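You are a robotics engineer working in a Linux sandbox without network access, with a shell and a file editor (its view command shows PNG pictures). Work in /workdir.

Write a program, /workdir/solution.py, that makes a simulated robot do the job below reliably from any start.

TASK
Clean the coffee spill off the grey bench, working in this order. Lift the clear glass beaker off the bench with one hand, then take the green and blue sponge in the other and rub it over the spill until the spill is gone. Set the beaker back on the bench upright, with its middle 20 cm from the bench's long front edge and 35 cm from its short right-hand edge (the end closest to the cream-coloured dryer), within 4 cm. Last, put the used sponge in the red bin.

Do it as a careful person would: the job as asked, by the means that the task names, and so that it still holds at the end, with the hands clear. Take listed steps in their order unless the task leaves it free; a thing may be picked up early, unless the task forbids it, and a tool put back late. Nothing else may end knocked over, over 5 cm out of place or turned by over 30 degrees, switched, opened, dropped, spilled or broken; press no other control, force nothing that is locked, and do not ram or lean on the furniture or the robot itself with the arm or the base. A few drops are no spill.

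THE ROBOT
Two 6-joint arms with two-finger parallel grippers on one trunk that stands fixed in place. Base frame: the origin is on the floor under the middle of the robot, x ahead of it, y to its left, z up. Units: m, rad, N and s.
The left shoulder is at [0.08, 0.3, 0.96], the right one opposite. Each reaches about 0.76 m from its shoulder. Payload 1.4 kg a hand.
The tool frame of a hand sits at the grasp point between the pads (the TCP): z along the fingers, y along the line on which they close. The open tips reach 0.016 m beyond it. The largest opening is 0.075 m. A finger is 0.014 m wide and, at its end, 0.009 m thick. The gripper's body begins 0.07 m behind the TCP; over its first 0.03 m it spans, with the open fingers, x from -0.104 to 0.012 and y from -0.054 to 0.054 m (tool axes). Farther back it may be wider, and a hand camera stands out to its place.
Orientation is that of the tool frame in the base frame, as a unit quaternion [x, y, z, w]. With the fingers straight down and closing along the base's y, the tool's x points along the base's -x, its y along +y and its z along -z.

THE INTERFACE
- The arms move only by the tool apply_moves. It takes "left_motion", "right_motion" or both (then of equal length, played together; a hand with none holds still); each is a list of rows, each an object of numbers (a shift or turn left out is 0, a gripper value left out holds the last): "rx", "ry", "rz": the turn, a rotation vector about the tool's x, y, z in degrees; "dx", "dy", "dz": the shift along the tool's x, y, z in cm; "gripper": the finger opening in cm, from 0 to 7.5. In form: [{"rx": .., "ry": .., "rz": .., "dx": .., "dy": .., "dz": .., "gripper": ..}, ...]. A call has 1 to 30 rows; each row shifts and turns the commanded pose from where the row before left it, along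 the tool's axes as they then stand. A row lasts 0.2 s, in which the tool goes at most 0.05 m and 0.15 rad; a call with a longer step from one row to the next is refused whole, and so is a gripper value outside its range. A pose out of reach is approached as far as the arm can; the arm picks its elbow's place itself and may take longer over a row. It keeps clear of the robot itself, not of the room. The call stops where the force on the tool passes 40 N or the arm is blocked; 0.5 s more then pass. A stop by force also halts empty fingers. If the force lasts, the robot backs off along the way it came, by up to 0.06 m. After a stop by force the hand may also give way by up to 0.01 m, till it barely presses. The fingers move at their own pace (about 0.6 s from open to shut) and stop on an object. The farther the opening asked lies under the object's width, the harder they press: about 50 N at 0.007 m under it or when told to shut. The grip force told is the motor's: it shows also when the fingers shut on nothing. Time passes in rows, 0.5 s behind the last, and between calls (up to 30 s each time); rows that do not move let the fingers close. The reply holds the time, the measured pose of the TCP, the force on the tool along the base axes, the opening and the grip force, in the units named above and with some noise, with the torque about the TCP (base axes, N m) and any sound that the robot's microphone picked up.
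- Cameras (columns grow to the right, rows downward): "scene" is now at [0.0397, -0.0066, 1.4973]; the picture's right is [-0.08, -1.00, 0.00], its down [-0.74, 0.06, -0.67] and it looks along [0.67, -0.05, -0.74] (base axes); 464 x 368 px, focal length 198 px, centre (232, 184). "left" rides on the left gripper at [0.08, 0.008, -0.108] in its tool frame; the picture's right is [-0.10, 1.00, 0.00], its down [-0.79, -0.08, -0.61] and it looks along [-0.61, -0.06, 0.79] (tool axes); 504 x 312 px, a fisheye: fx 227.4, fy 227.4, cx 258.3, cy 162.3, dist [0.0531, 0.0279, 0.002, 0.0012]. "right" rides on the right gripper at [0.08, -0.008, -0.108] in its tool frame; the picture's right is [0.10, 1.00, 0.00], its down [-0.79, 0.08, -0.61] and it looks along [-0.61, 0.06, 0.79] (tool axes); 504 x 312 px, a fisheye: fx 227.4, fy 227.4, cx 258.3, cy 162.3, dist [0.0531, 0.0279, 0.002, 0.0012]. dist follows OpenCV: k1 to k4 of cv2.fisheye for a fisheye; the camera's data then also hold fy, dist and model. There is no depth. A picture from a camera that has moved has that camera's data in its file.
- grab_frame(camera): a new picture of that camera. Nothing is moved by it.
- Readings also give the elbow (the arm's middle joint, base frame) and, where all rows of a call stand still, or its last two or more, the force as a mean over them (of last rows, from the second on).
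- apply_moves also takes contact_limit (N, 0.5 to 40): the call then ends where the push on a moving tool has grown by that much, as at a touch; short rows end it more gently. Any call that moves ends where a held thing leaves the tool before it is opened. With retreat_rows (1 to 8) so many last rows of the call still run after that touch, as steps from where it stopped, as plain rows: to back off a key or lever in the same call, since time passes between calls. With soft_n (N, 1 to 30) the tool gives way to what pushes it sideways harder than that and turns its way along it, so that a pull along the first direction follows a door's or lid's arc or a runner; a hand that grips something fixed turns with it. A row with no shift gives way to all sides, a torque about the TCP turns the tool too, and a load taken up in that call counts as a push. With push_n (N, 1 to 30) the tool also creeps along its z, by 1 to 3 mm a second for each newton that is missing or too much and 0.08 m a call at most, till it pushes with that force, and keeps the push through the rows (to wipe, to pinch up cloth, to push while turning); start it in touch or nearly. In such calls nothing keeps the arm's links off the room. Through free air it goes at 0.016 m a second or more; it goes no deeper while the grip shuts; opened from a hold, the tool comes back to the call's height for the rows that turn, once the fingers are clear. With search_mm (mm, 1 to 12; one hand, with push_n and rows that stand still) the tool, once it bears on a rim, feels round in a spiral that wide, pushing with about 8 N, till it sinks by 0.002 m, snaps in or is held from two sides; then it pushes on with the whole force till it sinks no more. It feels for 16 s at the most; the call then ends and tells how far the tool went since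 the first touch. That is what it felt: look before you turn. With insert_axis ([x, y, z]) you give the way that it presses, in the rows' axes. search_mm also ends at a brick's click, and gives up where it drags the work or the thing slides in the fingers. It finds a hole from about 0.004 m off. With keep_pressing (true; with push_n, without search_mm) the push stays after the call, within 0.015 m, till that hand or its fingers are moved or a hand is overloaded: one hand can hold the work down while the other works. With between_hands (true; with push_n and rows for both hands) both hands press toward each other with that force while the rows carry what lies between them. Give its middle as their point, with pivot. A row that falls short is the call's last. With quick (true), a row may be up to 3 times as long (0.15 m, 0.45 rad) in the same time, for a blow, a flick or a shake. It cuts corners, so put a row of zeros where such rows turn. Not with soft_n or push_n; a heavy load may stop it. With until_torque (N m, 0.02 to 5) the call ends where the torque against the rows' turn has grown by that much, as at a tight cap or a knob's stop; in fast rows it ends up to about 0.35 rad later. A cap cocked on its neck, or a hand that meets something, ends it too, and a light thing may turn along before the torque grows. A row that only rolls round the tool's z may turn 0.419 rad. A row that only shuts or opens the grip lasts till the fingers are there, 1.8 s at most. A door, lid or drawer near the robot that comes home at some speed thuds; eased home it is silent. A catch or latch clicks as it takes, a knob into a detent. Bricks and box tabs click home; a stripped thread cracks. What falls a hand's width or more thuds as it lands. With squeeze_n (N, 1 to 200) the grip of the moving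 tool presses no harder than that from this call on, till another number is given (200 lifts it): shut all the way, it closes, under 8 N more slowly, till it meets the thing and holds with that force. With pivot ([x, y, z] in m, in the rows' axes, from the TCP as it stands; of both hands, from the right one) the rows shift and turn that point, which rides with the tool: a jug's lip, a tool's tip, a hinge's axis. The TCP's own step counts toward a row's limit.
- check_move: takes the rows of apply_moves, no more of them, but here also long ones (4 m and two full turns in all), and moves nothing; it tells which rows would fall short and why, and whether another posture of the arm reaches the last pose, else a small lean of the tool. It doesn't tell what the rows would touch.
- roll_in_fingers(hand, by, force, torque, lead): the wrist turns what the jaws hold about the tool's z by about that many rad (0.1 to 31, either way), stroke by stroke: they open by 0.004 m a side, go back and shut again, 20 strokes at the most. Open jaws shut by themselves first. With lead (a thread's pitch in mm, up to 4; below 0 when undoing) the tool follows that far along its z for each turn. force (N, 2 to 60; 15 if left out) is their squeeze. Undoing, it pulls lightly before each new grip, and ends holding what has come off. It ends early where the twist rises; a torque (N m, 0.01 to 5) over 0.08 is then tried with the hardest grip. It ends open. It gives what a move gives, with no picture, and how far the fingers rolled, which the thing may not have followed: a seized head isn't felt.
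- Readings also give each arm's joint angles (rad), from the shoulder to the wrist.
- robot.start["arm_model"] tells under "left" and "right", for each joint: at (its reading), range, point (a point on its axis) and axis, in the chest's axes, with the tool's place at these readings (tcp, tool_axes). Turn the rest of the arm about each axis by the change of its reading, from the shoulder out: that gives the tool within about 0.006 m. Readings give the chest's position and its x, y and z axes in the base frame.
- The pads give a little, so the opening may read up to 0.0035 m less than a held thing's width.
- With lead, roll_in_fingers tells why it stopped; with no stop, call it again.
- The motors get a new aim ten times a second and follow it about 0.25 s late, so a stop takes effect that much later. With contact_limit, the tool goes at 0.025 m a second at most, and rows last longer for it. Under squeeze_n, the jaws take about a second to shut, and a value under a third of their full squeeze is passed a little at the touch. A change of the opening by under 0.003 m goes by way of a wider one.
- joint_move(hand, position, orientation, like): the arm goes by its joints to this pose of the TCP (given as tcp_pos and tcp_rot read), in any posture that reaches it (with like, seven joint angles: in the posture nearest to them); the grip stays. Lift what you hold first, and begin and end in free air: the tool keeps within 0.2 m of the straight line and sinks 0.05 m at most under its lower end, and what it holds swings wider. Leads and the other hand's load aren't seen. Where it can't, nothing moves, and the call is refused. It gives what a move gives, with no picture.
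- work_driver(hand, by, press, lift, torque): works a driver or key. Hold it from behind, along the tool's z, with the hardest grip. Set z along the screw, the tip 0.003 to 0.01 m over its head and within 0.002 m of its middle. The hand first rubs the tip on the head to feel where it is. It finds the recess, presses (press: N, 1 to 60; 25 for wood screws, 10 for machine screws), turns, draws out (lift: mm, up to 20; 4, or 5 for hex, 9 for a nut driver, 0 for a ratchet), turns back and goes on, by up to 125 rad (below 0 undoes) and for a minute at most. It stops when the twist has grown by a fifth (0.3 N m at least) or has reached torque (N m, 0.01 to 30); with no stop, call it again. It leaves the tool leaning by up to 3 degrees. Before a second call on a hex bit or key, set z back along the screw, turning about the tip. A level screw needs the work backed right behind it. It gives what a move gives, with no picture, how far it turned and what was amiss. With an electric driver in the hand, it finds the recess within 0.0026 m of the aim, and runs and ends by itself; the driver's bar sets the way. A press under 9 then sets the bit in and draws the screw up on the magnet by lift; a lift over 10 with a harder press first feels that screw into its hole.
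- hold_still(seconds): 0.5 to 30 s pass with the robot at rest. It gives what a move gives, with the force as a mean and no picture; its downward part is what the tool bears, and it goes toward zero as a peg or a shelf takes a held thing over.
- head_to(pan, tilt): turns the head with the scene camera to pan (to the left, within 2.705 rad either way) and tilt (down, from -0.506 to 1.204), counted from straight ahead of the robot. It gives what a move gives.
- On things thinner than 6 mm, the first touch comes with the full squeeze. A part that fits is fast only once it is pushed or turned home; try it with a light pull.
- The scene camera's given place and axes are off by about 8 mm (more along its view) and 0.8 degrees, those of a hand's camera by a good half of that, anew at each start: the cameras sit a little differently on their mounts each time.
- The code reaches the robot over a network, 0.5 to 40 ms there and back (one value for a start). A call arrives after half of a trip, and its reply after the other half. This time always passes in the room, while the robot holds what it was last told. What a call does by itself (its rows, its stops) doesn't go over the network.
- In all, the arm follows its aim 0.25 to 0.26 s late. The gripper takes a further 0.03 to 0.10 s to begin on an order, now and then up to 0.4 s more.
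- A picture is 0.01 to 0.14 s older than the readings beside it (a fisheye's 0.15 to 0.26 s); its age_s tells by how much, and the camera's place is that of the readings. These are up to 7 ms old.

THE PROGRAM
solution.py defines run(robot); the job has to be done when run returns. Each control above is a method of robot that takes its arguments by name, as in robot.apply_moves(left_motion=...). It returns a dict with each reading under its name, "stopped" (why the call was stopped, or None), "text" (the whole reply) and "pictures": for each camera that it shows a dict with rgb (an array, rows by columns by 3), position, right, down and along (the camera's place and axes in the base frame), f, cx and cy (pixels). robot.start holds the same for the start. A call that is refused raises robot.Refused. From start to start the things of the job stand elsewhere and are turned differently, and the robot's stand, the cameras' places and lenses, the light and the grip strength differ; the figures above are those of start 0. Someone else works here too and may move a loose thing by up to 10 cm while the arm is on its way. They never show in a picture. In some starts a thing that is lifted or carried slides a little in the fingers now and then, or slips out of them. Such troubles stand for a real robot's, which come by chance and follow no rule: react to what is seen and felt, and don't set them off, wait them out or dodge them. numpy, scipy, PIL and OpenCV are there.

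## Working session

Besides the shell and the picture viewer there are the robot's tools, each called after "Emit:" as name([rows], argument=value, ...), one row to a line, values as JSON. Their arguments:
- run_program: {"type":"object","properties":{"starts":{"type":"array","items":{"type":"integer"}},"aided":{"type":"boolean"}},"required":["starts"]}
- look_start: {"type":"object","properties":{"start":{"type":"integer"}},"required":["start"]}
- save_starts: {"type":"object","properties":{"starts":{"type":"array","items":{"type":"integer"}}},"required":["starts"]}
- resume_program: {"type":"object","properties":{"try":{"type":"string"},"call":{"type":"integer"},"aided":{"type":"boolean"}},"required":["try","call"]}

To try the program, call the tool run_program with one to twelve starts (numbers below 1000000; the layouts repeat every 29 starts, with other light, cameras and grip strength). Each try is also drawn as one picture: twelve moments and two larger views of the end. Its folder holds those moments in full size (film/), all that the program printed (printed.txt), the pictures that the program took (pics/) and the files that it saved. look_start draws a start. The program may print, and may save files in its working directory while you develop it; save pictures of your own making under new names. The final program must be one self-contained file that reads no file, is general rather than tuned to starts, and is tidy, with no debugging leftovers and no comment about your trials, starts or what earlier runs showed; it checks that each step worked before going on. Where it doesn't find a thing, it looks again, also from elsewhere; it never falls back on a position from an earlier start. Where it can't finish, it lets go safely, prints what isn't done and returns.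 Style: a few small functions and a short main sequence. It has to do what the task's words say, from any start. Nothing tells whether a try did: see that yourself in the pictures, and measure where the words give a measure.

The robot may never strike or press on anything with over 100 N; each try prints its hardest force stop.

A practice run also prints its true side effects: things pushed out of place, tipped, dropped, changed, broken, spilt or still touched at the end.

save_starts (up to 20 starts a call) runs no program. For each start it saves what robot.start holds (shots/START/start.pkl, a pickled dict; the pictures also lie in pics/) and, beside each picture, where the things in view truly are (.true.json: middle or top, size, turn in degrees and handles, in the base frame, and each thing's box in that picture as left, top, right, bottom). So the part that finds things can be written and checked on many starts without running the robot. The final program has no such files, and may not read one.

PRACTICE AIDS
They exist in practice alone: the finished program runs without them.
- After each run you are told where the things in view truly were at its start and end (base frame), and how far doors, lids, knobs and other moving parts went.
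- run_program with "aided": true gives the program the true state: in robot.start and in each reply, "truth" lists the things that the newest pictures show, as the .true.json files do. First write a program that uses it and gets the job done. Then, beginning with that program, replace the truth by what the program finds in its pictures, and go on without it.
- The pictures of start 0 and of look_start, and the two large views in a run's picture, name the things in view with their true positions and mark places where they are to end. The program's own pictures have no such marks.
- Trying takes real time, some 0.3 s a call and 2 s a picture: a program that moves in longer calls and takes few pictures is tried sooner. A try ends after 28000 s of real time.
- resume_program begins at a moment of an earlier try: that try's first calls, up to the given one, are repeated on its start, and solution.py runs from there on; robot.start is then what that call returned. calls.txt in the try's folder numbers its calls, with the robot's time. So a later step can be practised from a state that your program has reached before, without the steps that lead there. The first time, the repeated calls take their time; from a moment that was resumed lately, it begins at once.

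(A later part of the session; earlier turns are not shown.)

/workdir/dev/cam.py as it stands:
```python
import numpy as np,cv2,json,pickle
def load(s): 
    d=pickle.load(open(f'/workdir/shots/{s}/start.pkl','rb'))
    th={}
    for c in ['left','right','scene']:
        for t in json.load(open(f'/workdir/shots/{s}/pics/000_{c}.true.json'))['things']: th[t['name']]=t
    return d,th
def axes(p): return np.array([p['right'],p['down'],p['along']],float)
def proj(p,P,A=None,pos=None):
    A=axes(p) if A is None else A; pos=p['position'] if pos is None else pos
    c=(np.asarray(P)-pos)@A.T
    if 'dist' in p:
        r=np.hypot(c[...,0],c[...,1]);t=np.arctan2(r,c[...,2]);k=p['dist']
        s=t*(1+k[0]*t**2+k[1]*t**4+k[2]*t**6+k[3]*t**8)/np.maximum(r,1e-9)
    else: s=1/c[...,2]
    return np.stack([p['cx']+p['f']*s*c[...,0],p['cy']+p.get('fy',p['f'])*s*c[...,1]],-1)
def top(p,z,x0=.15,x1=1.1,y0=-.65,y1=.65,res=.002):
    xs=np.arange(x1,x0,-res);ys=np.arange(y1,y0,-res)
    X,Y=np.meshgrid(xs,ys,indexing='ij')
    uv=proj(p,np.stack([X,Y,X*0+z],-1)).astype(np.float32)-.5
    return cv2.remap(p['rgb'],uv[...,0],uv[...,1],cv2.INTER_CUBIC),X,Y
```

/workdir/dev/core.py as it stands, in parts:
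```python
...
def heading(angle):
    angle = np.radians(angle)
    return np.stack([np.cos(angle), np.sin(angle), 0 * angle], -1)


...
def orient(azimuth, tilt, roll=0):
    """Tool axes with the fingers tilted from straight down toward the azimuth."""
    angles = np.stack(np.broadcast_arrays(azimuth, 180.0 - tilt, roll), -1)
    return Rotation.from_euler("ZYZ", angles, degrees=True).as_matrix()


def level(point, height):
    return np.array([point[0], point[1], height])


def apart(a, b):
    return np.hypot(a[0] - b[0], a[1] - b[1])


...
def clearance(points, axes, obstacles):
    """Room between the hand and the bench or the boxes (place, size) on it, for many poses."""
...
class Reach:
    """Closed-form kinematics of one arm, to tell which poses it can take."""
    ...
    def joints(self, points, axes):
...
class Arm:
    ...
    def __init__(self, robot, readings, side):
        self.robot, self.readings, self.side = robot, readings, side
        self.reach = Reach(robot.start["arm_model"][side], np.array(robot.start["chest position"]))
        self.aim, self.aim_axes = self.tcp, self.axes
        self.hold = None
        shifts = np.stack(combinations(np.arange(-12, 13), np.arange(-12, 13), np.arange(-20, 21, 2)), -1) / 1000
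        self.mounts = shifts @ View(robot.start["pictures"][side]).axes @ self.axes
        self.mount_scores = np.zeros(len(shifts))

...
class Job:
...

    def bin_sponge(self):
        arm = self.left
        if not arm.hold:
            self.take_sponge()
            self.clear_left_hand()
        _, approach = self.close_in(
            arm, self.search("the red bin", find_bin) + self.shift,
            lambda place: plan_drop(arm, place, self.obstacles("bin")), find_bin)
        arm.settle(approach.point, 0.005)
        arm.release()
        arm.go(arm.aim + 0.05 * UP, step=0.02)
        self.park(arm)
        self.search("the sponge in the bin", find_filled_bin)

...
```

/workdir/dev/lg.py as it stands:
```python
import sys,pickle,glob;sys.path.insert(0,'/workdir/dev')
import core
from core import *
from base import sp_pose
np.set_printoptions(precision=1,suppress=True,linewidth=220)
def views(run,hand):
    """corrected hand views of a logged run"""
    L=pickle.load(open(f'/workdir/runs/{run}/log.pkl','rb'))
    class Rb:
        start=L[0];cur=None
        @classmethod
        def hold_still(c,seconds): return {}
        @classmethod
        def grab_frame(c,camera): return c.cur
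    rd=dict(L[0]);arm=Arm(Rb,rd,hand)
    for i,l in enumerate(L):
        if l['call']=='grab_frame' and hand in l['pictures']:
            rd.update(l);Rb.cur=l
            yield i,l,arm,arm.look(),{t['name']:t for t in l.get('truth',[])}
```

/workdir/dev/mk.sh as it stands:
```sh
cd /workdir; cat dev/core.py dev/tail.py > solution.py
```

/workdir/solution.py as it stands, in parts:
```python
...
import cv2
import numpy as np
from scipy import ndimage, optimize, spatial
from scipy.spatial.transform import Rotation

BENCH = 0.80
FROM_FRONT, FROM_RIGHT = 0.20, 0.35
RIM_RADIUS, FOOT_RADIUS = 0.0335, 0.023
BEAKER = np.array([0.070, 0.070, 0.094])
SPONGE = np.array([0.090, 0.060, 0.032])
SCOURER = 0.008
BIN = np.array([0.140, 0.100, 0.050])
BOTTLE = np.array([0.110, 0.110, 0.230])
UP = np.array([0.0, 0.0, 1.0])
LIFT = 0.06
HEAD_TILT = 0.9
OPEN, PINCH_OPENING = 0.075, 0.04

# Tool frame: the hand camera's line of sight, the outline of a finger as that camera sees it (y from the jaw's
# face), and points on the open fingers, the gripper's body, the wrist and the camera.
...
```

```bash
cd /workdir && cut -c1-250 runs/014_start1/printed.txt | sed -n 5,34p; echo; grep -v "rub>go" runs/014_start11/printed.txt | cut -c1-220 | sed -n '36,82p'; grep -A1 -B1 plan_pinch runs/013_start1/printed.txt | cut -c1-200
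```

```text
  5 t 13.1 survey>park>go r n16 tcp [ 0.1986 -0.5765  0.9807] err [-1.  3.  1.] w 0.0750 g 0.0 F [-2.0, 3.5, -1.4] 
  6 survey>search>views grab_frame {'camera': 'scene'}
        TRUE lab beaker [0.236, -0.171, 0.847] 53.0 0
        TRUE sponge [0.3, 0.201, 0.816] None None
        TRUE reject bin [0.518, 0.249, 0.825] -31.0 0
       find_spill 505 [0.3819 0.0064] [0.0796 0.097 ]
       find_bin [ 0.5224  0.248   0.8    59.736 ]
       find_bottle [ 0.5655 -0.3065  0.8     0.    ]
  7 survey>search>views grab_frame {'camera': 'scene'}
       find_mark [ 0.3979 -0.0556  0.8   ]
  8 lift_beaker>search>views grab_frame {'camera': 'scene'}
       find_beaker [ 0.236 -0.176  0.8    0.   ]
       plan_pinch [ 0.2136 -0.1495  0.879 ] az 25 tilt 25.0 roll 0 slack 0.146
  9 t 18.7 lift_beaker>close_in>go r n21 tcp [ 0.2152 -0.3101  0.9611] err [  -9. -128.   10.] w 0.0750 g 0.1 F [-0.4, -0.4, -0.1]  right hand out of reach, approached as far as the arm can: row 14 (row 14: the arm would meet the robot's body; short 
 11 lift_beaker>close_in>look grab_frame {'camera': 'right'}
       find_lean [ 2.9  0.6 -3.4]
       find_beaker [ 0.23  -0.179  0.808  0.   ]
       plan_pinch [ 0.2075 -0.1526  0.887 ] az 25 tilt 25.0 roll 0 slack 0.140
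 12 t 21.3 lift_beaker>close_in>go r n14 tcp [ 0.2151 -0.3102  0.961 ] err [  18. -152.   29.] w 0.0399 g 0.0 F [2.0, 0.3, 2.1]  right hand out of reach, approached as far as the arm can: row 2 (row 2: the arm would meet the robot's body; short by 0.
 13 t 22.9 close_in>settle>go r n24 tcp [ 0.2147 -0.2999  0.9599] err [  18. -142.   28.] w 0.0399 g 0.0 F [0.6, -1.6, 1.5]  right hand out of reach, approached as far as the arm can: row 5 (row 5: the arm would meet the robot's body; short by 0.005 
 14 t 24.0 close_in>settle>go r n19 tcp [ 0.2146 -0.2979  0.9602] err [  14. -112.   23.] w 0.0399 g 0.0 F [1.5, -1.4, 1.8]  right hand out of reach, approached as far as the arm can: row 3 (row 3: the arm would meet the robot's body; short by 0.004 
 15 t 25.1 close_in>settle>go r n15 tcp [ 0.2141 -0.2934  0.9606] err [ 10. -80.  17.] w 0.0399 g 0.1 F [1.3, -1.3, 2.1]  right hand out of reach, approached as far as the arm can: row 3 (row 3: the arm would meet the robot's body; short by 0.004 m a
 16 t 26.1 close_in>settle>go r n14 tcp [ 0.2141 -0.2934  0.9606] err [ 10. -81.  17.] w 0.0399 g 0.0 F [1.5, -1.6, 1.7]  right hand out of reach, approached as far as the arm can: row 2 (row 2: the arm would meet the robot's body; short by 0.003 m a
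 18 lift_beaker>close_in>look grab_frame {'camera': 'right'}
       find_lean [ 3.1  0.3 -3.4]
       find_beaker [ 0.232 -0.177  0.808  0.   ]
 19 t 28.8 take>settle>go r n24 tcp [ 0.214  -0.2934  0.9605] err [   5. -143.   73.] w 0.0399 g 0.0 F [1.2, -1.9, 1.8]  right hand out of reach, approached as far as the arm can: row 3 (row 3: the arm would meet the robot's body; short by 0.003 m an
 20 t 30.0 take>settle>go r n20 tcp [ 0.214  -0.2933  0.9604] err [   4. -114.   59.] w 0.0399 g 0.1 F [1.3, -1.2, 0.7]  right hand out of reach, approached as far as the arm can: row 3 (row 3: the arm would meet the robot's body; short by 0.004 m an
 21 t 31.1 take>settle>go r n16 tcp [ 0.214  -0.2933  0.9604] err [  3. -86.  44.] w 0.0399 g 0.0 F [1.3, -0.7, 1.7]  right hand out of reach, approached as far as the arm can: row 3 (row 3: the arm would meet the robot's body; short by 0.003 m and 0
 22 t 32.0 take>settle>go r n16 tcp [ 0.2139 -0.2933  0.9603] err [  3. -86.  44.] w 0.0399 g 0.1 F [1.4, -1.2, 1.9]  right hand out of reach, approached as far as the arm can: row 2 (row 2: the arm would meet the robot's body; short by 0.003 m and 0

 21 t 43.6 take_sponge>close_in>go l n29 tcp [0.4296 0.0321 0.9319] err [-1.  2.  2.] w 0.0747 g 0.1 F [-1.0, 1.8, 0.0] 
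 22 t 45.1 take_sponge>close_in>go l n5 tcp [0.4321 0.0299 0.8956] err [2. 0. 7.] w 0.0747 g 0.1 F [-0.4, -1.1, 2.1] 
 24 take_sponge>close_in>look grab_frame {'camera': 'left'}
        TRUE lab beaker [0.501, -0.296, 0.905] -81.0 1 ('held', array([  5., -30., -41.]), 'read-true', array([ 3., -4.,  8.]))
       find_lean [-4.6 -3.4 -0.6]
       find_sponge [  0.4594   0.029    0.7923 146.8372]
       plan_sponge_grip [0.4372 0.0435 0.8193] az -33 tilt 37.5 roll -0 slack 0.160
 25 t 48.5 take_sponge>close_in>go l n6 tcp [0.4385 0.0411 0.8563] err [ 1. -2.  7.] w 0.0747 g 0.1 F [-0.4, -1.0, 1.6] 
 26 t 49.8 close_in>settle>go l n4 tcp [0.4368 0.0439 0.848 ] err [ 1. -2.  6.] w 0.0747 g 0.1 F [0.7, -0.8, 1.8] 
 28 take_sponge>close_in>look grab_frame {'camera': 'left'}
       find_lean [-4.5 -3.6 -1.1]
       find_sponge [  0.4608   0.0299   0.7898 -33.2448]
 29 t 53.7 take>settle>go l n8 tcp [0.4383 0.0447 0.8171] err [ 1. -2.  6.] w 0.0747 g 0.1 F [-0.3, 0.1, 1.5] 
 30 t 56.0 take_sponge>take>set_jaws l n3 tcp [0.4388 0.0451 0.8158] err [ 1. -1.  5.] w 0.0505 g 4.6 F [-2.2, 1.1, 2.0] 
 31 t 58.9 wipe>take_sponge>go l n12 tcp [0.4365 0.0474 0.9009] err [-1.  1. -9.] w 0.0504 g 3.5 F [0.5, 0.4, -3.1] 
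 32 t 61.2 wipe>look_for_stains>go l n9 tcp [ 0.5255 -0.0136  0.8962] err [-3.  0.  1.] w 0.0504 g 3.5 F [1.9, -1.8, 1.0] 
 34 wipe>look_for_stains>look grab_frame {'camera': 'left'}
        TRUE lab beaker [0.501, -0.297, 0.905] -81.0 1 ('held', array([  4., -31., -41.]), 'read-true', array([ 3., -3.,  8.]))
        TRUE sponge [0.545, -0.039, 0.899] None None ('held', array([ 19., -26.,   3.]), 'read-true', array([  4.,  10., -10.]))
       find_lean [-4.2 -3.6 -1.4]
       find_stains 1376 [ 0.5811 -0.0289] [0.082 0.094]
 48 t 96.1 wipe>look_for_stains>go l n15 tcp [0.5322 0.0043 0.8821] err [ -7.   6. -13.] w 0.0502 g 4.1 F [-1.1, 0.8, -1.4] stopped in row 15 (left hand): the arm was blocked; the commanded pose is now the measured one
wipe: stopped in row 15 (left hand): the arm was blocked; the commanded pose is now the measured one
 50 t 99.0 persist>back_off>go l n4 tcp [0.5328 0.004  0.8831] err [ 1. -0.  1.] w 0.0502 g 3.2 F [-4.0, 2.8, -2.6] 
 51 persist>back_off>renew_aim joint_move {'hand': 'left', 'position': [np.float64(0.5322), np.float64(0.0043), np.float64(0.8817)], 'orientation': [np.float64(0.25606991663216394), np.float64(0.9102485317783954), np.flo
 52 t101.0 persist>back_off>go r n4 tcp [ 0.4973 -0.2664  0.9459] err [-3.  1. -2.] w 0.0117 g 23.1 F [0.0, 0.1, -0.5] 
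 53 persist>back_off>renew_aim joint_move {'hand': 'right', 'position': [np.float64(0.5006458129864144), np.float64(-0.2675429560122298), np.float64(0.9478)], 'orientation': [np.float64(-0.02315190867904029), np.float64(
 54 t108.3 clear_left_hand>carry>go l n30 tcp [0.4801 0.4403 0.9008] err [ -1. -11.   0.] w 0.0502 g 3.8 F [0.0, -0.2, -1.1] 
 55 t109.4 clear_left_hand>carry>go l n3 tcp [0.4787 0.4497 0.9018] err [-2. -2.  1.] w 0.0502 g 3.5 F [-3.6, -1.1, -0.5] 
 56 t110.7 wipe>carry>go r n4 tcp [ 0.4973 -0.2669  0.9458] err [-3.  1. -2.] w 0.0117 g 22.0 F [-2.6, -0.6, -1.8] 
 71 t150.0 wipe>look_for_stains>go l n15 tcp [0.5381 0.0002 0.8894] err [-1.  2. -5.] w 0.0458 g 4.0 F [-2.6, 2.1, -3.0] stopped in row 15 (left hand): the arm was blocked; the commanded pose is now the measured one
wipe: stopped in row 15 (left hand): the arm was blocked; the commanded pose is now the measured one
 73 t152.8 persist>back_off>go l n4 tcp [ 0.5412 -0.0014  0.8942] err [ 3. -2.  7.] w 0.0458 g 4.1 F [-3.3, 2.1, -0.1] 
 74 persist>back_off>renew_aim joint_move {'hand': 'left', 'position': [np.float64(0.5381), np.float64(0.0002), np.float64(0.8875)], 'orientation': [np.float64(0.2529991145046488), np.float64(0.9049968325166292), np.floa
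 75 t154.9 persist>back_off>go r n4 tcp [ 0.4975 -0.267   0.9457] err [-3.  1. -2.] w 0.0117 g 22.5 F [0.3, 0.1, -0.1] 
 76 persist>back_off>renew_aim joint_move {'hand': 'right', 'position': [np.float64(0.5006458129864144), np.float64(-0.2675429560122298), np.float64(0.9478)], 'orientation': [np.float64(-0.02315190867904027), np.float64(
 77 t162.1 clear_left_hand>carry>go l n30 tcp [0.4797 0.4408 0.9009] err [ -1. -11.   0.] w 0.0458 g 4.6 F [-4.1, -1.4, -0.3] 
 78 t163.2 clear_left_hand>carry>go l n3 tcp [0.4791 0.4492 0.9006] err [-2. -2. -0.] w 0.0458 g 4.2 F [-4.6, -3.0, -1.0] 
 79 t164.6 wipe>carry>go r n4 tcp [ 0.4976 -0.2672  0.9458] err [-3.  0. -2.] w 0.0117 g 22.8 F [-2.7, -0.9, -1.6] 
 94 t204.0 wipe>look_for_stains>go l n15 tcp [ 0.545  -0.0036  0.9031] err [ 6. -1.  8.] w 0.0460 g 3.7 F [-6.8, 4.4, -2.5] stopped in row 15 (left hand): the arm was blocked; the commanded pose is now the measured one
wipe: stopped in row 15 (left hand): the arm was blocked; the commanded pose is now the measured one
 96 t206.8 persist>back_off>go l n4 tcp [ 0.5485 -0.0058  0.9114] err [ 3. -2.  7.] w 0.0460 g 4.3 F [-0.9, 0.3, -1.0] 
 97 persist>back_off>renew_aim joint_move {'hand': 'left', 'position': [np.float64(0.545), np.float64(-0.0036), np.float64(0.904)], 'orientation': [np.float64(0.24986635723875802), np.float64(0.8965204897726637), np.floa
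 98 t208.9 persist>back_off>go r n4 tcp [ 0.4977 -0.267   0.9456] err [-3.  1. -2.] w 0.0117 g 22.7 F [-0.3, 0.3, -0.8] 
 99 persist>back_off>renew_aim joint_move {'hand': 'right', 'position': [np.float64(0.5006458129864144), np.float64(-0.2675429560122298), np.float64(0.9478)], 'orientation': [np.float64(-0.02315190867904027), np.float64(
100 t216.2 clear_left_hand>carry>go l n30 tcp [0.4813 0.4395 0.901 ] err [  1. -12.   0.] w 0.0460 g 3.7 F [-5.8, -1.6, -1.7] 
101 t217.3 clear_left_hand>carry>go l n3 tcp [0.4805 0.4489 0.9015] err [-0. -3.  1.] w 0.0460 g 4.1 F [1.4, -0.4, -1.2] 
       find_beaker [ 0.236 -0.176  0.8    0.   ]
       plan_pinch [ 0.2136 -0.1495  0.879 ] az 25 tilt 25.0 roll 0
  8 t 14.9 lift_beaker>close_in>go r n16 tcp [ 0.2211 -0.1837  0.9464] err [-3. -2. -5.] w 0.0750 g 0.0 F [-1.7, -1.8, -2.2] 
--
       find_beaker [ 0.238 -0.17   0.804  0.   ]
       plan_pinch [ 0.2152 -0.1439  0.883 ] az 26 tilt 25.0 roll 0
 11 t 18.4 lift_beaker>close_in>go r n4 tcp [ 0.2051 -0.1492  0.9297] err [ 1. -0.  2.] w 0.0399 g 0.0 F [0.6, 1.7, 2.3] 
```

View /workdir/runs/014_start11/film.png

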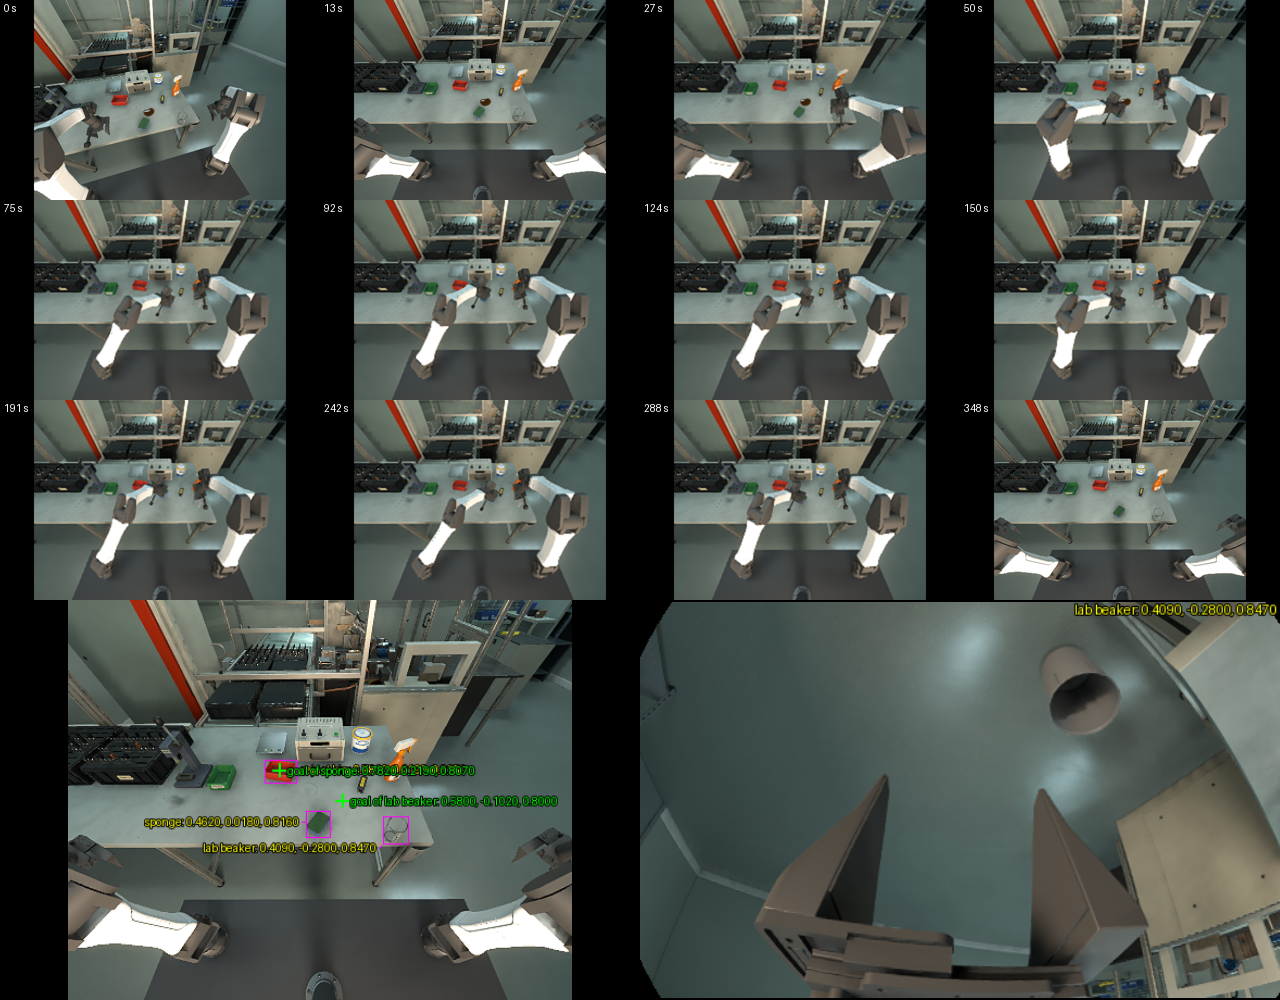

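```bash
cd /workdir/dev && cat > t26.py <<'EOF'
from lg import *
np.set_printoptions(precision=3)
L=pickle.load(open('/workdir/runs/014_start11/log.pkl','rb'))
for i in [32,35,36,40,45,46,47,48,49,50,51,70,71,72,93,94,95]:
    l=L[i];e=Rotation.from_quat(l['left_tcp_rot']).as_euler('ZYZ',degrees=True)
    print(i,l['call'],l['time'],len(l['args'].get('left_motion',[])),np.array(l['left_joint angles']),np.array(l['left_tcp_pos']),e.round(1))
print(L[48]['text']);print(L[51]['text'])
for r in L[48]['args']['left_motion']: print(np.array(list(r.values())))
EOF
python3 t26.py; sed -n '/ 34 wipe/,/ 48 t/p' ../runs/014_start11/printed.txt | cut -c1-200
```

```text
32 apply_moves 61.2 9 [0.606 0.73  0.    1.269 0.461 1.616 0.007] [ 0.525 -0.014  0.896] [-30.6 140.7   2.7]
35 apply_moves 64.3 7 [0.574 0.925 0.    1.018 0.637 1.613 0.007] [ 0.544 -0.005  0.859] [-28.4 147.8   3.4]
36 apply_moves 65.9 5 [0.572 0.949 0.    1.066 0.559 1.613 0.007] [ 0.545 -0.005  0.836] [-28.4 147.5   3.2]
40 apply_moves 74.6 10 [0.656 0.99  0.    1.098 0.44  1.679 0.084] [ 0.532 -0.046  0.815] [-27.  144.5   3.9]
45 apply_moves 87.8 10 [ 0.492  1.4    0.     0.291  0.817  1.536 -0.052] [ 0.62  -0.005  0.816] [-31.5 143.6   0.4]
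46 apply_moves 89.8 7 [ 0.552  1.321  0.     0.417  0.737  1.637 -0.005] [ 0.612 -0.026  0.828] [-25.4 141.7   5. ]
47 apply_moves 91.9 8 [0.565 1.272 0.    0.321 0.983 1.614 0.003] [ 0.579 -0.021  0.866] [-27.7 147.5   3.8]
48 apply_moves 96.1 15 [0.571 0.742 0.    1.293 0.445 1.614 0.009] [0.532 0.004 0.882] [-28.7 142.    2.7]
49 hold_still 97.6 0 [0.571 0.742 0.    1.295 0.445 1.614 0.009] [0.532 0.004 0.882] [-28.7 142.    2.7]
50 apply_moves 99.0 4 [0.571 0.742 0.    1.292 0.445 1.614 0.009] [0.533 0.004 0.883] [-28.6 141.9   2.7]
51 joint_move 99.7 0 [0.571 0.74  0.    1.292 0.447 1.614 0.009] [0.533 0.005 0.883] [-28.6 141.9   2.8]
70 apply_moves 145.9 8 [0.571 1.251 0.    0.367 0.963 1.62  0.009] [ 0.576 -0.022  0.865] [-27.4 147.9   4. ]
71 apply_moves 150.0 15 [0.572 0.737 0.    1.29  0.419 1.616 0.01 ] [0.538 0.    0.889] [-28.8 140.    2.4]
72 hold_still 151.5 0 [0.572 0.737 0.    1.295 0.419 1.616 0.01 ] [0.537 0.001 0.887] [-28.6 140.3   2.4]
93 apply_moves 200.0 8 [0.567 1.274 0.    0.344 0.983 1.616 0.007] [ 0.575 -0.02   0.857] [-27.5 149.    3.8]
94 apply_moves 204.0 15 [0.572 0.717 0.    1.293 0.382 1.616 0.01 ] [ 0.545 -0.004  0.903] [-29.  137.1   2.1]
95 hold_still 205.5 0 [0.572 0.717 0.    1.29  0.382 1.616 0.01 ] [ 0.546 -0.004  0.904] [-28.9 136.8   2.2]
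time: 96.1
left_tcp_pos: [0.5322, 0.0043, 0.8821]
left_tcp_rot: [0.256, 0.91, -0.073, 0.317]
left_wrist_force: [-1.1, 0.8, -1.4]
left_torque: [-0.01, 0.01, 0.01]
left_gripper_width: 0.0502
left_grasp_force: 4.1
left_joint angles: [0.571, 0.742, 0.0, 1.293, 0.445, 1.614, 0.009]
left_elbow: [0.2259, 0.1932, 1.1531]
right_tcp_pos: [0.4974, -0.2664, 0.9461]
right_tcp_rot: [-0.02, 0.972, -0.01, 0.235]
right_wrist_force: [1.0, 0.3, -0.3]
right_torque: [-0.01, -0.04, 0.04]
right_gripper_width: 0.0117
right_grasp_force: 23.4
right_joint angles: [0.094, 0.38, 0.0, 1.529, 0.763, 1.623, 0.04]
right_elbow: [0.177, -0.2906, 1.2016]
left joints allow a turn about the tool's z of: [2.094, -2.094]
chest position: [-0.0, -0.0002, 0.9599]
chest axes: [[1.0, 0.0, 0.0], [0.0, 1.0, 0.0], [0.0, 0.0, 1.0]]
head pan, tilt: [0.002, 0.902]
stops so far: 1
stopped in row 15 (left hand): the arm was blocked; the commanded pose is now the measured one
time: 99.7
left_tcp_pos: [0.5328, 0.0051, 0.8832]
left_tcp_rot: [0.256, 0.91, -0.073, 0.318]
left_wrist_force: [3.6, -2.0, 2.1]
left_torque: [0.05, 0.06, 0.01]
left_gripper_width: 0.0502
left_grasp_force: 3.4
left_joint angles: [0.571, 0.74, 0.0, 1.292, 0.447, 1.614, 0.009]
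left_elbow: [0.2259, 0.1932, 1.1531]
right_tcp_pos: [0.4974, -0.2664, 0.9459]
right_tcp_rot: [-0.02, 0.972, -0.01, 0.234]
right_wrist_force: [-0.8, -1.0, -0.2]
right_torque: [0.01, -0.07, -0.02]
right_gripper_width: 0.0117
right_grasp_force: 22.3
right_joint angles: [0.093, 0.38, 0.0, 1.529, 0.763, 1.623, 0.04]
right_elbow: [0.177, -0.2906, 1.2016]
chest position: [-0.0, -0.0002, 0.9599]
chest axes: [[1.0, 0.0, 0.0], [0.0, 1.0, 0.0], [0.0, 0.0, 1.0]]
head pan, tilt: [0.002, 0.902]
stops so far: 1
[ 0.022 -0.    -0.051 -0.    -0.082  0.   ]
[ 0.066 -0.    -0.152 -0.    -0.242  0.   ]
[ 0.106 -0.001 -0.246 -0.001 -0.392  0.001]
[ 0.139 -0.001 -0.331 -0.001 -0.525  0.001]
[ 0.165 -0.001 -0.401 -0.001 -0.635  0.001]
[ 0.181 -0.001 -0.455 -0.001 -0.717  0.001]
[ 0.188 -0.001 -0.49  -0.001 -0.767  0.001]
[ 0.185 -0.001 -0.503 -0.001 -0.784  0.001]
[ 0.175 -0.001 -0.495 -0.001 -0.767  0.001]
[ 0.157 -0.001 -0.464 -0.001 -0.717  0.001]
[ 0.134 -0.001 -0.413 -0.001 -0.635  0.001]
[ 0.107 -0.001 -0.343 -0.001 -0.525  0.001]
[ 0.078 -0.001 -0.257 -0.001 -0.392  0.001]
[ 0.047 -0.    -0.159 -0.    -0.242  0.   ]
[ 0.016 -0.    -0.054 -0.    -0.082  0.   ]
 34 wipe>look_for_stains>look grab_frame {'camera': 'left'}
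        TRUE lab beaker [0.501, -0.297, 0.905] -81.0 1 ('held', array([  4., -31., -41.]), 'read-true', array([ 3., -3.,  8.]))
        TRUE sponge [0.545, -0.039, 0.899] None None ('held', array([ 19., -26.,   3.]), 'read-true', array([  4.,  10., -10.]))
       find_lean [-4.2 -3.6 -1.4]
       find_stains 1376 [ 0.5811 -0.0289] [0.082 0.094]
 35 t 64.3 wipe>rub>go l n7 tcp [ 0.5438 -0.0046  0.8594] err [-1. -1.  4.] w 0.0504 g 3.6 F [-6.0, 3.8, -1.6] 
 36 t 65.9 wipe>rub>go l n5 tcp [ 0.5453 -0.0049  0.8356] err [ 1. -2.  8.] w 0.0504 g 3.6 F [-0.3, -0.5, 2.1] 
 37 t 67.6 wipe>rub>go l n6 tcp [ 0.5496 -0.0076  0.8146] err [ 5. -4. 19.] w 0.0505 g 4.5 F [-2.3, 1.8, 4.0] 
 38 t 69.5 wipe>rub>go l n7 tcp [ 0.5313 -0.0411  0.8144] err [15.  6. 18.] w 0.0505 g 4.3 F [-5.9, 6.8, 4.0] 
 39 t 72.1 wipe>rub>go l n10 tcp [0.5764 0.019  0.8111] err [  4. -21.  15.] w 0.0505 g 3.8 F [-1.3, -2.5, 1.8] 
 40 t 74.6 wipe>rub>go l n10 tcp [ 0.5322 -0.0462  0.8147] err [15.  1. 19.] w 0.0505 g 4.8 F [-3.5, 5.9, 2.0] 
 41 t 77.1 wipe>rub>go l n10 tcp [0.5772 0.0205 0.8114] err [  5. -20.  15.] w 0.0505 g 4.2 F [-1.5, -0.7, 1.4] 
 42 t 80.2 wipe>rub>go l n13 tcp [ 0.5504 -0.0663  0.78  ] err [ -7.   6. -16.] w 0.0502 g 3.4 F [5.6, -4.1, -2.6] 
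 43 t 82.8 wipe>rub>go l n10 tcp [0.6052 0.0163 0.7808] err [ -8.   2. -15.] w 0.0502 g 3.6 F [3.6, -3.2, -1.3] 
 44 t 85.3 wipe>rub>go l n10 tcp [ 0.5739 -0.0738  0.8262] err [17. -1. 30.] w 0.0503 g 4.2 F [-4.6, 4.5, 5.3] 
 45 t 87.8 wipe>rub>go l n10 tcp [ 0.62   -0.0047  0.8157] err [  7. -19.  20.] w 0.0503 g 4.2 F [0.1, -2.5, 2.3] 
 46 t 89.8 wipe>rub>go l n7 tcp [ 0.6121 -0.0261  0.8275] err [26.  3. 32.] w 0.0503 g 4.1 F [-7.9, 6.2, 3.5] 
 47 t 91.9 wipe>rub>go l n8 tcp [ 0.5792 -0.0209  0.8661] err [3. 2. 0.] w 0.0502 g 3.9 F [-4.3, 3.0, -1.1] 
 48 t 96.1 wipe>look_for_stains>go l n15 tcp [0.5322 0.0043 0.8821] err [ -7.   6. -13.] w 0.0502 g 4.1 F [-1.1, 0.8, -1.4] stopped in row 15 (left hand): the arm was blocked; the commanded pose is no
```

```bash
cd /workdir && python3 - <<'EOF'
import pickle,json
L=pickle.load(open('runs/014_start11/log.pkl','rb'))
R={i:[{k:float(v) for k,v in r.items()} for r in L[i]['args']['left_motion']] for i in range(42,49)}
open('solution.py','w').write('R='+repr(R)+'''
import numpy as np
np.set_printoptions(precision=3,suppress=True,linewidth=200)
def run(robot):
    def mv(tag,rows,pic=False):
        o=robot.apply_moves(left_motion=rows)
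        t=''
        if pic:
            p=robot.grab_frame(camera='left');t=[x['centre'] for x in p['truth'] if x['name']=='sponge']
        print(tag,o['time'],np.array(o['left_tcp_pos']),np.array(o['left_joint angles']),o['left_wrist_force'],t,o['stopped'])
    mv('41',[{}],True)
    for i in range(42,48): mv(i,R[i],True)
    back=[{k:-v for k,v in r.items()} for r in R[48][::-1]]
    mv('eased+still',R[48]+[{}]);mv('back',back+[{}])
    mv('eased+still',R[48]+[{}]);mv('back',back+[{}])
    mv('cut tail',R[48][:-3]+[{k:sum(r[k] for r in R[48][-3:]) for k in R[48][0]}]);mv('back',back+[{}])
    mv('eased',R[48]);mv('back',back+[{}])
''')
EOF
```

```text
(no output)
```

Emit:
resume_program(try="014_start11", call=41, aided=true)

```text
start 11: the program ran to its end; ended at 122 s after 22 calls; force stops 0; side effects: beaker is still touched; sponge is still touched; picture: runs/015_start11/film.png
truly, at the start (base frame, m): lab beaker middle [0.409, -0.286, 0.847], turned -83.0 degrees; sponge middle [0.456, 0.018, 0.816]; reject bin middle [0.782, 0.219, 0.825], turned -13.0 degrees; pass bin middle [0.74, 0.515, 0.825], turned -90.0 degrees
truly, at the end (base frame, m): lab beaker middle [0.504, -0.297, 0.906], turned -83.0 degrees; sponge middle [0.613, -0.059, 0.908]; reject bin middle [0.782, 0.219, 0.825], turned -13.0 degrees; antistatic brush middle [0.688, -0.2, 0.817], turned -20.0 degrees; alcohol spray bottle middle [0.75, -0.37, 0.912], turned 110.0 degrees; alcohol spray bottle trigger middle [0.76, -0.399, 0.98], turned to -0.0 degrees (shut 0.0, open 20.0); dryer drawer middle [0.915, 0.01, 0.849], slid to 0.0 (shut 0.0, open 0.16); dryer heat switch middle [0.93, 0.01, 0.956], turned to 0.0 degrees (shut 0.0, open 90.0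); dryer power switch middle [0.93, 0.095, 0.956], turned to 0.0 degrees (shut 0.0, open 90.0)
truly, parts that move: alcohol spray bottle trigger turns from 0 (shut) to 20 (open) degrees: -0 at the start, -0 to -0 on the way, -0 at the end; dryer drawer slides from 0 (shut) to 160 (open) mm: 0 at the start, 0 to 0 on the way, 0 at the end; dryer heat switch turns from 0 (shut) to 90 (open) degrees: 0 at the start, 0 to 0 on the way, 0 at the end; dryer start button slides from 0 (shut) to 4 (open) mm: -0 at the start, -0 to -0 on the way, -0 at the end; dryer power switch turns from 0 (shut) to 90 (open) degrees: 0 at the start, 0 to 0 on the way, 0 at the end
41 78.0 [0.577 0.02  0.811] [ 0.489  0.995  0.     1.103  0.419  1.527 -0.058] [-2.4, -1.3, 1.3] [[0.595, -0.006, 0.816]] None
42 81.1 [ 0.553 -0.067  0.785] [0.656 1.417 0.    0.335 0.869 1.651 0.079] [4.2, -3.2, -1.8] [[0.598, -0.107, 0.833]] None
43 83.7 [0.62  0.008 0.812] [ 0.483  1.401  0.     0.286  0.848  1.566 -0.061] [-1.8, 1.0, 1.9] [[0.645, -0.015, 0.833]] None
44 86.2 [ 0.577 -0.07   0.815] [0.646 1.391 0.    0.309 0.813 1.681 0.072] [4.8, -0.7, 2.2] [[0.585, -0.077, 0.816]] None
45 89.0 [0.618 0.005 0.809] [ 0.485  1.414  0.     0.276  0.85   1.55  -0.056] [-0.3, -1.2, 1.7] [[0.628, -0.013, 0.816]] None
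46 90.9 [ 0.602 -0.024  0.815] [ 0.557  1.358  0.     0.372  0.799  1.637 -0.005] [1.4, 2.0, 2.1] [[0.609, -0.03, 0.816]] None
47 93.0 [ 0.572 -0.019  0.851] [0.569 1.295 0.    0.321 1.005 1.616 0.005] [4.9, -2.8, -1.6] [[0.591, -0.037, 0.866]] None
eased+still 96.8 [ 0.544 -0.004  0.908] [0.572 0.719 0.    1.265 0.415 1.616 0.007] [-9.2, 5.2, 0.0]  None
back 100.5 [ 0.569 -0.02   0.85 ] [0.572 1.307 0.    0.297 1.025 1.613 0.009] [3.3, -1.8, -1.1]  None
eased+still 104.2 [0.536 0.001 0.893] [0.574 0.737 0.    1.269 0.452 1.614 0.01 ] [-8.0, 5.5, -1.7]  None
back 108.0 [ 0.566 -0.019  0.84 ] [0.574 1.285 0.    0.375 0.988 1.611 0.01 ] [9.2, -5.1, -3.0]  None
cut tail 111.1 [ 0.539 -0.002  0.887] [0.574 0.757 0.    1.258 0.443 1.609 0.01 ] [1.8, -1.2, -1.7]  None
back 114.8 [ 0.568 -0.02   0.845] [0.574 1.286 0.    0.356 0.991 1.613 0.01 ] [7.7, -5.2, -2.7]  None
eased 118.3 [ 0.538 -0.002  0.888] [0.574 0.75  0.    1.264 0.443 1.611 0.01 ] [-0.6, 0.6, -2.3]  None
back 122.1 [ 0.568 -0.02   0.848] [0.572 1.276 0.    0.368 0.986 1.611 0.01 ] [7.7, -6.5, -1.0]  None
```

```bash
cd /workdir && python3 - <<'EOF'
s=open('solution.py').read()
i=s.index("    mv('41'")
open('/tmp/head.py','w').write(s[:i])
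open('solution.py','w').write(s[:i]+"""    print(robot.start['left_tcp_pos'],robot.start['left_joint angles'])
    mv('eased',R[48]);mv('still',[{}])
""")
EOF
```

```text
(no output)
```

Emit:
resume_program(try="014_start11", call=47)

```text
start 11: the program ran to its end; ended at 97 s after 2 calls; force stops 0; side effects: beaker is still touched; sponge is still touched; picture: runs/016_start11/film.png
truly, at the start (base frame, m): lab beaker middle [0.409, -0.286, 0.847], turned -83.0 degrees; sponge middle [0.456, 0.018, 0.816]; reject bin middle [0.782, 0.219, 0.825], turned -13.0 degrees; pass bin middle [0.74, 0.515, 0.825], turned -90.0 degrees
truly, at the end (base frame, m): lab beaker middle [0.503, -0.297, 0.906], turned -83.0 degrees; sponge middle [0.527, 0.0, 0.846]; reject bin middle [0.782, 0.219, 0.825], turned -13.0 degrees; antistatic brush middle [0.688, -0.2, 0.817], turned -20.0 degrees; alcohol spray bottle middle [0.75, -0.37, 0.912], turned 110.0 degrees; alcohol spray bottle trigger middle [0.76, -0.399, 0.98], turned to -0.0 degrees (shut 0.0, open 20.0); dryer drawer middle [0.915, 0.01, 0.849], slid to 0.0 (shut 0.0, open 0.16); dryer heat switch middle [0.93, 0.01, 0.956], turned to 0.0 degrees (shut 0.0, open 90.0); dryer power switch middle [0.93, 0.095, 0.956], turned to 0.0 degrees (shut 0.0, open 90.0)
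truly, parts that move: alcohol spray bottle trigger turns from 0 (shut) to 20 (open) degrees: -0 at the start, -0 to -0 on the way, -0 at the end; dryer drawer slides from 0 (shut) to 160 (open) mm: 0 at the start, 0 to 0 on the way, 0 at the end; dryer heat switch turns from 0 (shut) to 90 (open) degrees: 0 at the start, 0 to 0 on the way, 0 at the end; dryer power switch turns from 0 (shut) to 90 (open) degrees: 0 at the start, 0 to 0 on the way, 0 at the end
[0.5763, -0.0208, 0.8492] [0.567, 1.312, 0.0, 0.295, 0.995, 1.614, 0.003]
eased 96.0 [ 0.545 -0.004  0.903] [0.571 0.721 0.    1.286 0.386 1.613 0.007] [-6.7, 4.7, -3.0]  stopped in row 15 (left hand): the arm was blocked; the commanded pose is now the measured one
still 96.7 [ 0.546 -0.004  0.904] [0.571 0.721 0.    1.285 0.387 1.613 0.009] [-6.3, 4.7, -3.5]  None
```

```bash
cd /workdir && cat /tmp/head.py > solution.py && cat >> solution.py <<'EOF'
    import time
    def watch(tag,n):
        for k in range(n):
            p=robot.grab_frame(camera='scene');t=[x['centre'] for x in p['truth'] if x['name']=='sponge']
            print(tag,p.get('time'),t,p.get('left_tcp_pos'),p.get('left_joint angles'),p['pictures']['scene'].get('age_s'))
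            time.sleep(.08)
    watch('before',12)
    mv('eased',R[48]);watch('after',25)
    robot.hold_still(seconds=3);watch('later',8)
EOF
```

```text
(no output)
```

Emit:
resume_program(try="014_start11", call=47, aided=true)

```text
start 11: the program ran to its end; ended at 104 s after 47 calls; force stops 0; side effects: beaker is still touched; sponge is still touched; picture: runs/017_start11/film.png
truly, at the start (base frame, m): lab beaker middle [0.409, -0.286, 0.847], turned -83.0 degrees; sponge middle [0.456, 0.018, 0.816]; reject bin middle [0.782, 0.219, 0.825], turned -13.0 degrees; pass bin middle [0.74, 0.515, 0.825], turned -90.0 degrees
truly, at the end (base frame, m): lab beaker middle [0.503, -0.297, 0.906], turned -83.0 degrees; sponge middle [0.569, -0.027, 0.915]; reject bin middle [0.782, 0.219, 0.825], turned -13.0 degrees; antistatic brush middle [0.688, -0.2, 0.817], turned -20.0 degrees; alcohol spray bottle middle [0.75, -0.37, 0.912], turned 110.0 degrees; alcohol spray bottle trigger middle [0.76, -0.399, 0.98], turned to -0.0 degrees (shut 0.0, open 20.0); dryer drawer middle [0.915, 0.01, 0.849], slid to 0.0 (shut 0.0, open 0.16); dryer heat switch middle [0.93, 0.01, 0.956], turned to 0.0 degrees (shut 0.0, open 90.0); dryer power switch middle [0.93, 0.095, 0.956], turned to 0.0 degrees (shut 0.0, open 90.0)
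truly, parts that move: alcohol spray bottle trigger turns from 0 (shut) to 20 (open) degrees: -0 at the start, -0 to -0 on the way, -0 at the end; dryer drawer slides from 0 (shut) to 160 (open) mm: 0 at the start, 0 to 0 on the way, 0 at the end; dryer heat switch turns from 0 (shut) to 90 (open) degrees: 0 at the start, 0 to 0 on the way, 0 at the end; dryer power switch turns from 0 (shut) to 90 (open) degrees: 0 at the start, 0 to 0 on the way, 0 at the end
36, 0.849]] None None 0.033
before None [[0.588, -0.035, 0.849]] None None 0.033
before None [[0.586, -0.034, 0.846]] None None 0.022
before None [[0.584, -0.032, 0.842]] None None 0.022
before None [[0.583, -0.032, 0.841]] None None 0.042
before None [[0.583, -0.032, 0.841]] None None 0.032
before None [[0.583, -0.032, 0.841]] None None 0.032
before None [[0.583, -0.032, 0.841]] None None 0.032
before None [[0.583, -0.032, 0.841]] None None 0.032
before None [[0.583, -0.032, 0.841]] None None 0.042
before None [[0.583, -0.032, 0.841]] None None 0.041
before None [[0.583, -0.032, 0.841]] None None 0.018
eased 97.2 [ 0.549 -0.005  0.906] [0.571 0.717 0.    1.288 0.368 1.614 0.007] [-2.0, 1.8, -2.5]  stopped in row 15 (left hand): the arm was blocked; the commanded pose is now the measured one
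after None [[0.506, 0.014, 0.818]] None None 0.033
after None [[0.509, 0.012, 0.822]] None None 0.019
after None [[0.513, 0.009, 0.827]] None None 0.019
after None [[0.516, 0.008, 0.831]] None None 0.019
after None [[0.517, 0.007, 0.832]] None None 0.029
after None [[0.519, 0.006, 0.834]] None None 0.029
after None [[0.522, 0.004, 0.839]] None None 0.039
after None [[0.525, 0.002, 0.843]] None None 0.039
after None [[0.528, 0.0, 0.847]] None None 0.039
after None [[0.531, -0.002, 0.851]] None None 0.015
after None [[0.534, -0.004, 0.855]] None None 0.015
after None [[0.537, -0.006, 0.859]] None None 0.025
after None [[0.539, -0.007, 0.862]] None None 0.015
after None [[0.541, -0.009, 0.866]] None None 0.048
after None [[0.544, -0.011, 0.87]] None None 0.048
after None [[0.546, -0.012, 0.874]] None None 0.048
after None [[0.549, -0.014, 0.879]] None None 0.024
after None [[0.552, -0.016, 0.883]] None None 0.024
after None [[0.554, -0.017, 0.887]] None None 0.034
after None [[0.557, -0.019, 0.891]] None None 0.034
after None [[0.559, -0.02, 0.896]] None None 0.034
after None [[0.562, -0.022, 0.9]] None None 0.02
after None [[0.564, -0.024, 0.905]] None None 0.02
after None [[0.566, -0.025, 0.909]] None None 0.02
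after None [[0.568, -0.027, 0.913]] None None 0.02
later None [[0.569, -0.027, 0.915]] None None 0.045
later None [[0.569, -0.027, 0.915]] None None 0.035
later None [[0.569, -0.027, 0.915]] None None 0.045
later None [[0.569, -0.027, 0.915]] None None 0.045
later None [[0.569, -0.027, 0.915]] None None 0.045
later None [[0.569, -0.027, 0.915]] None None 0.021
later None [[0.569, -0.027, 0.915]] None None 0.021
later None [[0.569, -0.027, 0.915]] None None 0.031
```

```bash
cd /workdir && cat runs/017_start11/printed.txt | cut -c1-170
```

```text
before None [[0.589, -0.036, 0.849]] None None 0.033
before None [[0.588, -0.035, 0.849]] None None 0.033
before None [[0.586, -0.034, 0.846]] None None 0.022
before None [[0.584, -0.032, 0.842]] None None 0.022
before None [[0.583, -0.032, 0.841]] None None 0.042
before None [[0.583, -0.032, 0.841]] None None 0.032
before None [[0.583, -0.032, 0.841]] None None 0.032
before None [[0.583, -0.032, 0.841]] None None 0.032
before None [[0.583, -0.032, 0.841]] None None 0.032
before None [[0.583, -0.032, 0.841]] None None 0.042
before None [[0.583, -0.032, 0.841]] None None 0.041
before None [[0.583, -0.032, 0.841]] None None 0.018
eased 97.2 [ 0.549 -0.005  0.906] [0.571 0.717 0.    1.288 0.368 1.614 0.007] [-2.0, 1.8, -2.5]  stopped in row 15 (left hand): the arm was blocked; the commanded pose is
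after None [[0.506, 0.014, 0.818]] None None 0.033
after None [[0.509, 0.012, 0.822]] None None 0.019
after None [[0.513, 0.009, 0.827]] None None 0.019
after None [[0.516, 0.008, 0.831]] None None 0.019
after None [[0.517, 0.007, 0.832]] None None 0.029
after None [[0.519, 0.006, 0.834]] None None 0.029
after None [[0.522, 0.004, 0.839]] None None 0.039
after None [[0.525, 0.002, 0.843]] None None 0.039
after None [[0.528, 0.0, 0.847]] None None 0.039
after None [[0.531, -0.002, 0.851]] None None 0.015
after None [[0.534, -0.004, 0.855]] None None 0.015
after None [[0.537, -0.006, 0.859]] None None 0.025
after None [[0.539, -0.007, 0.862]] None None 0.015
after None [[0.541, -0.009, 0.866]] None None 0.048
after None [[0.544, -0.011, 0.87]] None None 0.048
after None [[0.546, -0.012, 0.874]] None None 0.048
after None [[0.549, -0.014, 0.879]] None None 0.024
after None [[0.552, -0.016, 0.883]] None None 0.024
after None [[0.554, -0.017, 0.887]] None None 0.034
after None [[0.557, -0.019, 0.891]] None None 0.034
after None [[0.559, -0.02, 0.896]] None None 0.034
after None [[0.562, -0.022, 0.9]] None None 0.02
after None [[0.564, -0.024, 0.905]] None None 0.02
after None [[0.566, -0.025, 0.909]] None None 0.02
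after None [[0.568, -0.027, 0.913]] None None 0.02
later None [[0.569, -0.027, 0.915]] None None 0.045
later None [[0.569, -0.027, 0.915]] None None 0.035
later None [[0.569, -0.027, 0.915]] None None 0.045
later None [[0.569, -0.027, 0.915]] None None 0.045
later None [[0.569, -0.027, 0.915]] None None 0.045
later None [[0.569, -0.027, 0.915]] None None 0.021
later None [[0.569, -0.027, 0.915]] None None 0.021
later None [[0.569, -0.027, 0.915]] None None 0.031
```

```bash
cd /workdir/dev && cat > t27.py <<'EOF'
from lg import *
from cam import load
np.set_printoptions(precision=3)
d,th=load(0);r=Reach(d['arm_model']['left'],np.array(d['chest position']));print(r.foot,r.shoulder,r.links,r.wrist)
R=np.arange(.5,.8,.001)
for z in (.827,.81):
  for t in (30,35,40,45,50,55):
    P=level(r.foot,z)+R[:,None]*heading(-35.);q,s=r.joints(P,orient(-35,t)[None].repeat(len(R),0))
    print(z,t,[float(R[q[:,2]>e].max().round(3)) for e in (.2,.45,.55,.65,.75)],'clear %.3f'%clearance(P[:1],orient(-35,t)[None],[])[0])
for s in list(range(15))+[44]+list(range(16,29)):
    d,th=load(s)
    if 'pass bin' in th:g=np.array(th['pass bin']['centre'][:2])-[.16,.617]
    elif 'alcohol spray bottle' in th:g=np.array(th['alcohol spray bottle']['centre'][:2])-[.17,-.27]
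    else: print(s);continue
    print(s,g,'r %.3f'%apart(g+[0,.06],r.foot),end=' | ')
print()
for f in sorted(glob.glob('/workdir/runs/01[034]*/log.pkl')):
    L=pickle.load(open(f,'rb'));o=f[14:-8]
    for st in ('rub','bin_sponge'):
        e=[l['left_joint angles'][3] for l in L if st in l.get('where',[])]
        o+=' %s %.2f'%(st,min(e,default=9))
    print(o,'right %.2f'%min(l['right_joint angles'][3] for l in L))
EOF
python3 t27.py
```

```text
[0.06 0.3  0.96] 0.020000249998437525 [0.264 0.252 0.074] [-0.044  0.    -0.166]
0.827 30 [0.606, 0.595, 0.589, 0.581, 0.572] clear 0.011
0.827 35 [0.627, 0.617, 0.61, 0.602, 0.593] clear 0.012
0.827 40 [0.648, 0.637, 0.631, 0.623, 0.614] clear 0.012
0.827 45 [0.667, 0.657, 0.65, 0.643, 0.634] clear 0.013
0.827 50 [0.686, 0.675, 0.669, 0.661, 0.652] clear 0.010
0.827 55 [0.703, 0.693, 0.686, 0.679, 0.67] clear -0.002
0.81 30 [0.609, 0.598, 0.592, 0.584, 0.575] clear -0.006
0.81 35 [0.63, 0.619, 0.613, 0.605, 0.596] clear -0.005
0.81 40 [0.65, 0.64, 0.633, 0.625, 0.617] clear -0.005
0.81 45 [0.669, 0.659, 0.653, 0.645, 0.636] clear -0.004
0.81 50 [0.688, 0.677, 0.671, 0.663, 0.654] clear -0.007
0.81 55 [0.704, 0.694, 0.687, 0.68, 0.671] clear -0.019
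0 [ 0.58  -0.102] r 0.622 | 1 [ 0.38  -0.052] r 0.433 | 2 [ 0.48  -0.052] r 0.511 | 3
4 [ 0.58  -0.202] r 0.682 | 5 [ 0.53  -0.152] r 0.612 | 6 [ 0.43  -0.102] r 0.504 | 7 [ 0.53  -0.152] r 0.612 | 8 [ 0.53  -0.052] r 0.553 | 9 [ 0.48  -0.002] r 0.485 | 10 [ 0.58  -0.102] r 0.622 | 11 [ 0.58  -0.102] r 0.622 | 12 [ 0.58  -0.102] r 0.622 | 13 [ 0.48  -0.002] r 0.485 | 14 [ 0.48  -0.052] r 0.511 | 44 [ 0.48  -0.052] r 0.511 | 16 [ 0.58  -0.202] r 0.682 | 17 [0.58 0.  ] r 0.573 | 18 [ 0.58  -0.102] r 0.622 | 19 [ 0.58  -0.102] r 0.622 | 20 [ 0.58  -0.102] r 0.622 | 21 [ 0.43  -0.052] r 0.471 | 22 [ 0.53  -0.152] r 0.612 | 23 [ 0.48  -0.102] r 0.542 | 24 [0.53 0.05] r 0.507 | 25 [0.58 0.  ] r 0.573 | 26 [ 0.53  -0.052] r 0.553 | 27 [ 0.43  -0.052] r 0.471 | 28 [ 0.43  -0.002] r 0.442 | 
010_start11 rub 0.30 bin_sponge 0.55 right 0.40
010_start4 rub 0.23 bin_sponge 0.74 right 0.55
010_start7 rub 9.00 bin_sponge 9.00 right 1.40
013_start1 rub 1.72 bin_sponge 1.16 right 1.57
013_start11 rub 0.56 bin_sponge 1.25 right 0.32
013_start16 rub 0.41 bin_sponge 0.81 right 0.79
013_start17 rub 0.74 bin_sponge 0.53 right 0.40
013_start19 rub 0.36 bin_sponge 1.22 right 0.57
013_start7 rub 0.30 bin_sponge 0.55 right 1.15
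014_start1 rub 9.00 bin_sponge 9.00 right 1.74
014_start11 rub 0.29 bin_sponge 9.00 right 1.41
014_start17 rub 0.68 bin_sponge 0.92 right 0.60
014_start19 rub 0.39 bin_sponge 0.74 right 0.61
014_start2 rub 1.30 bin_sponge 0.81 right 1.18
014_start7 rub 0.42 bin_sponge 0.77 right 1.12
```

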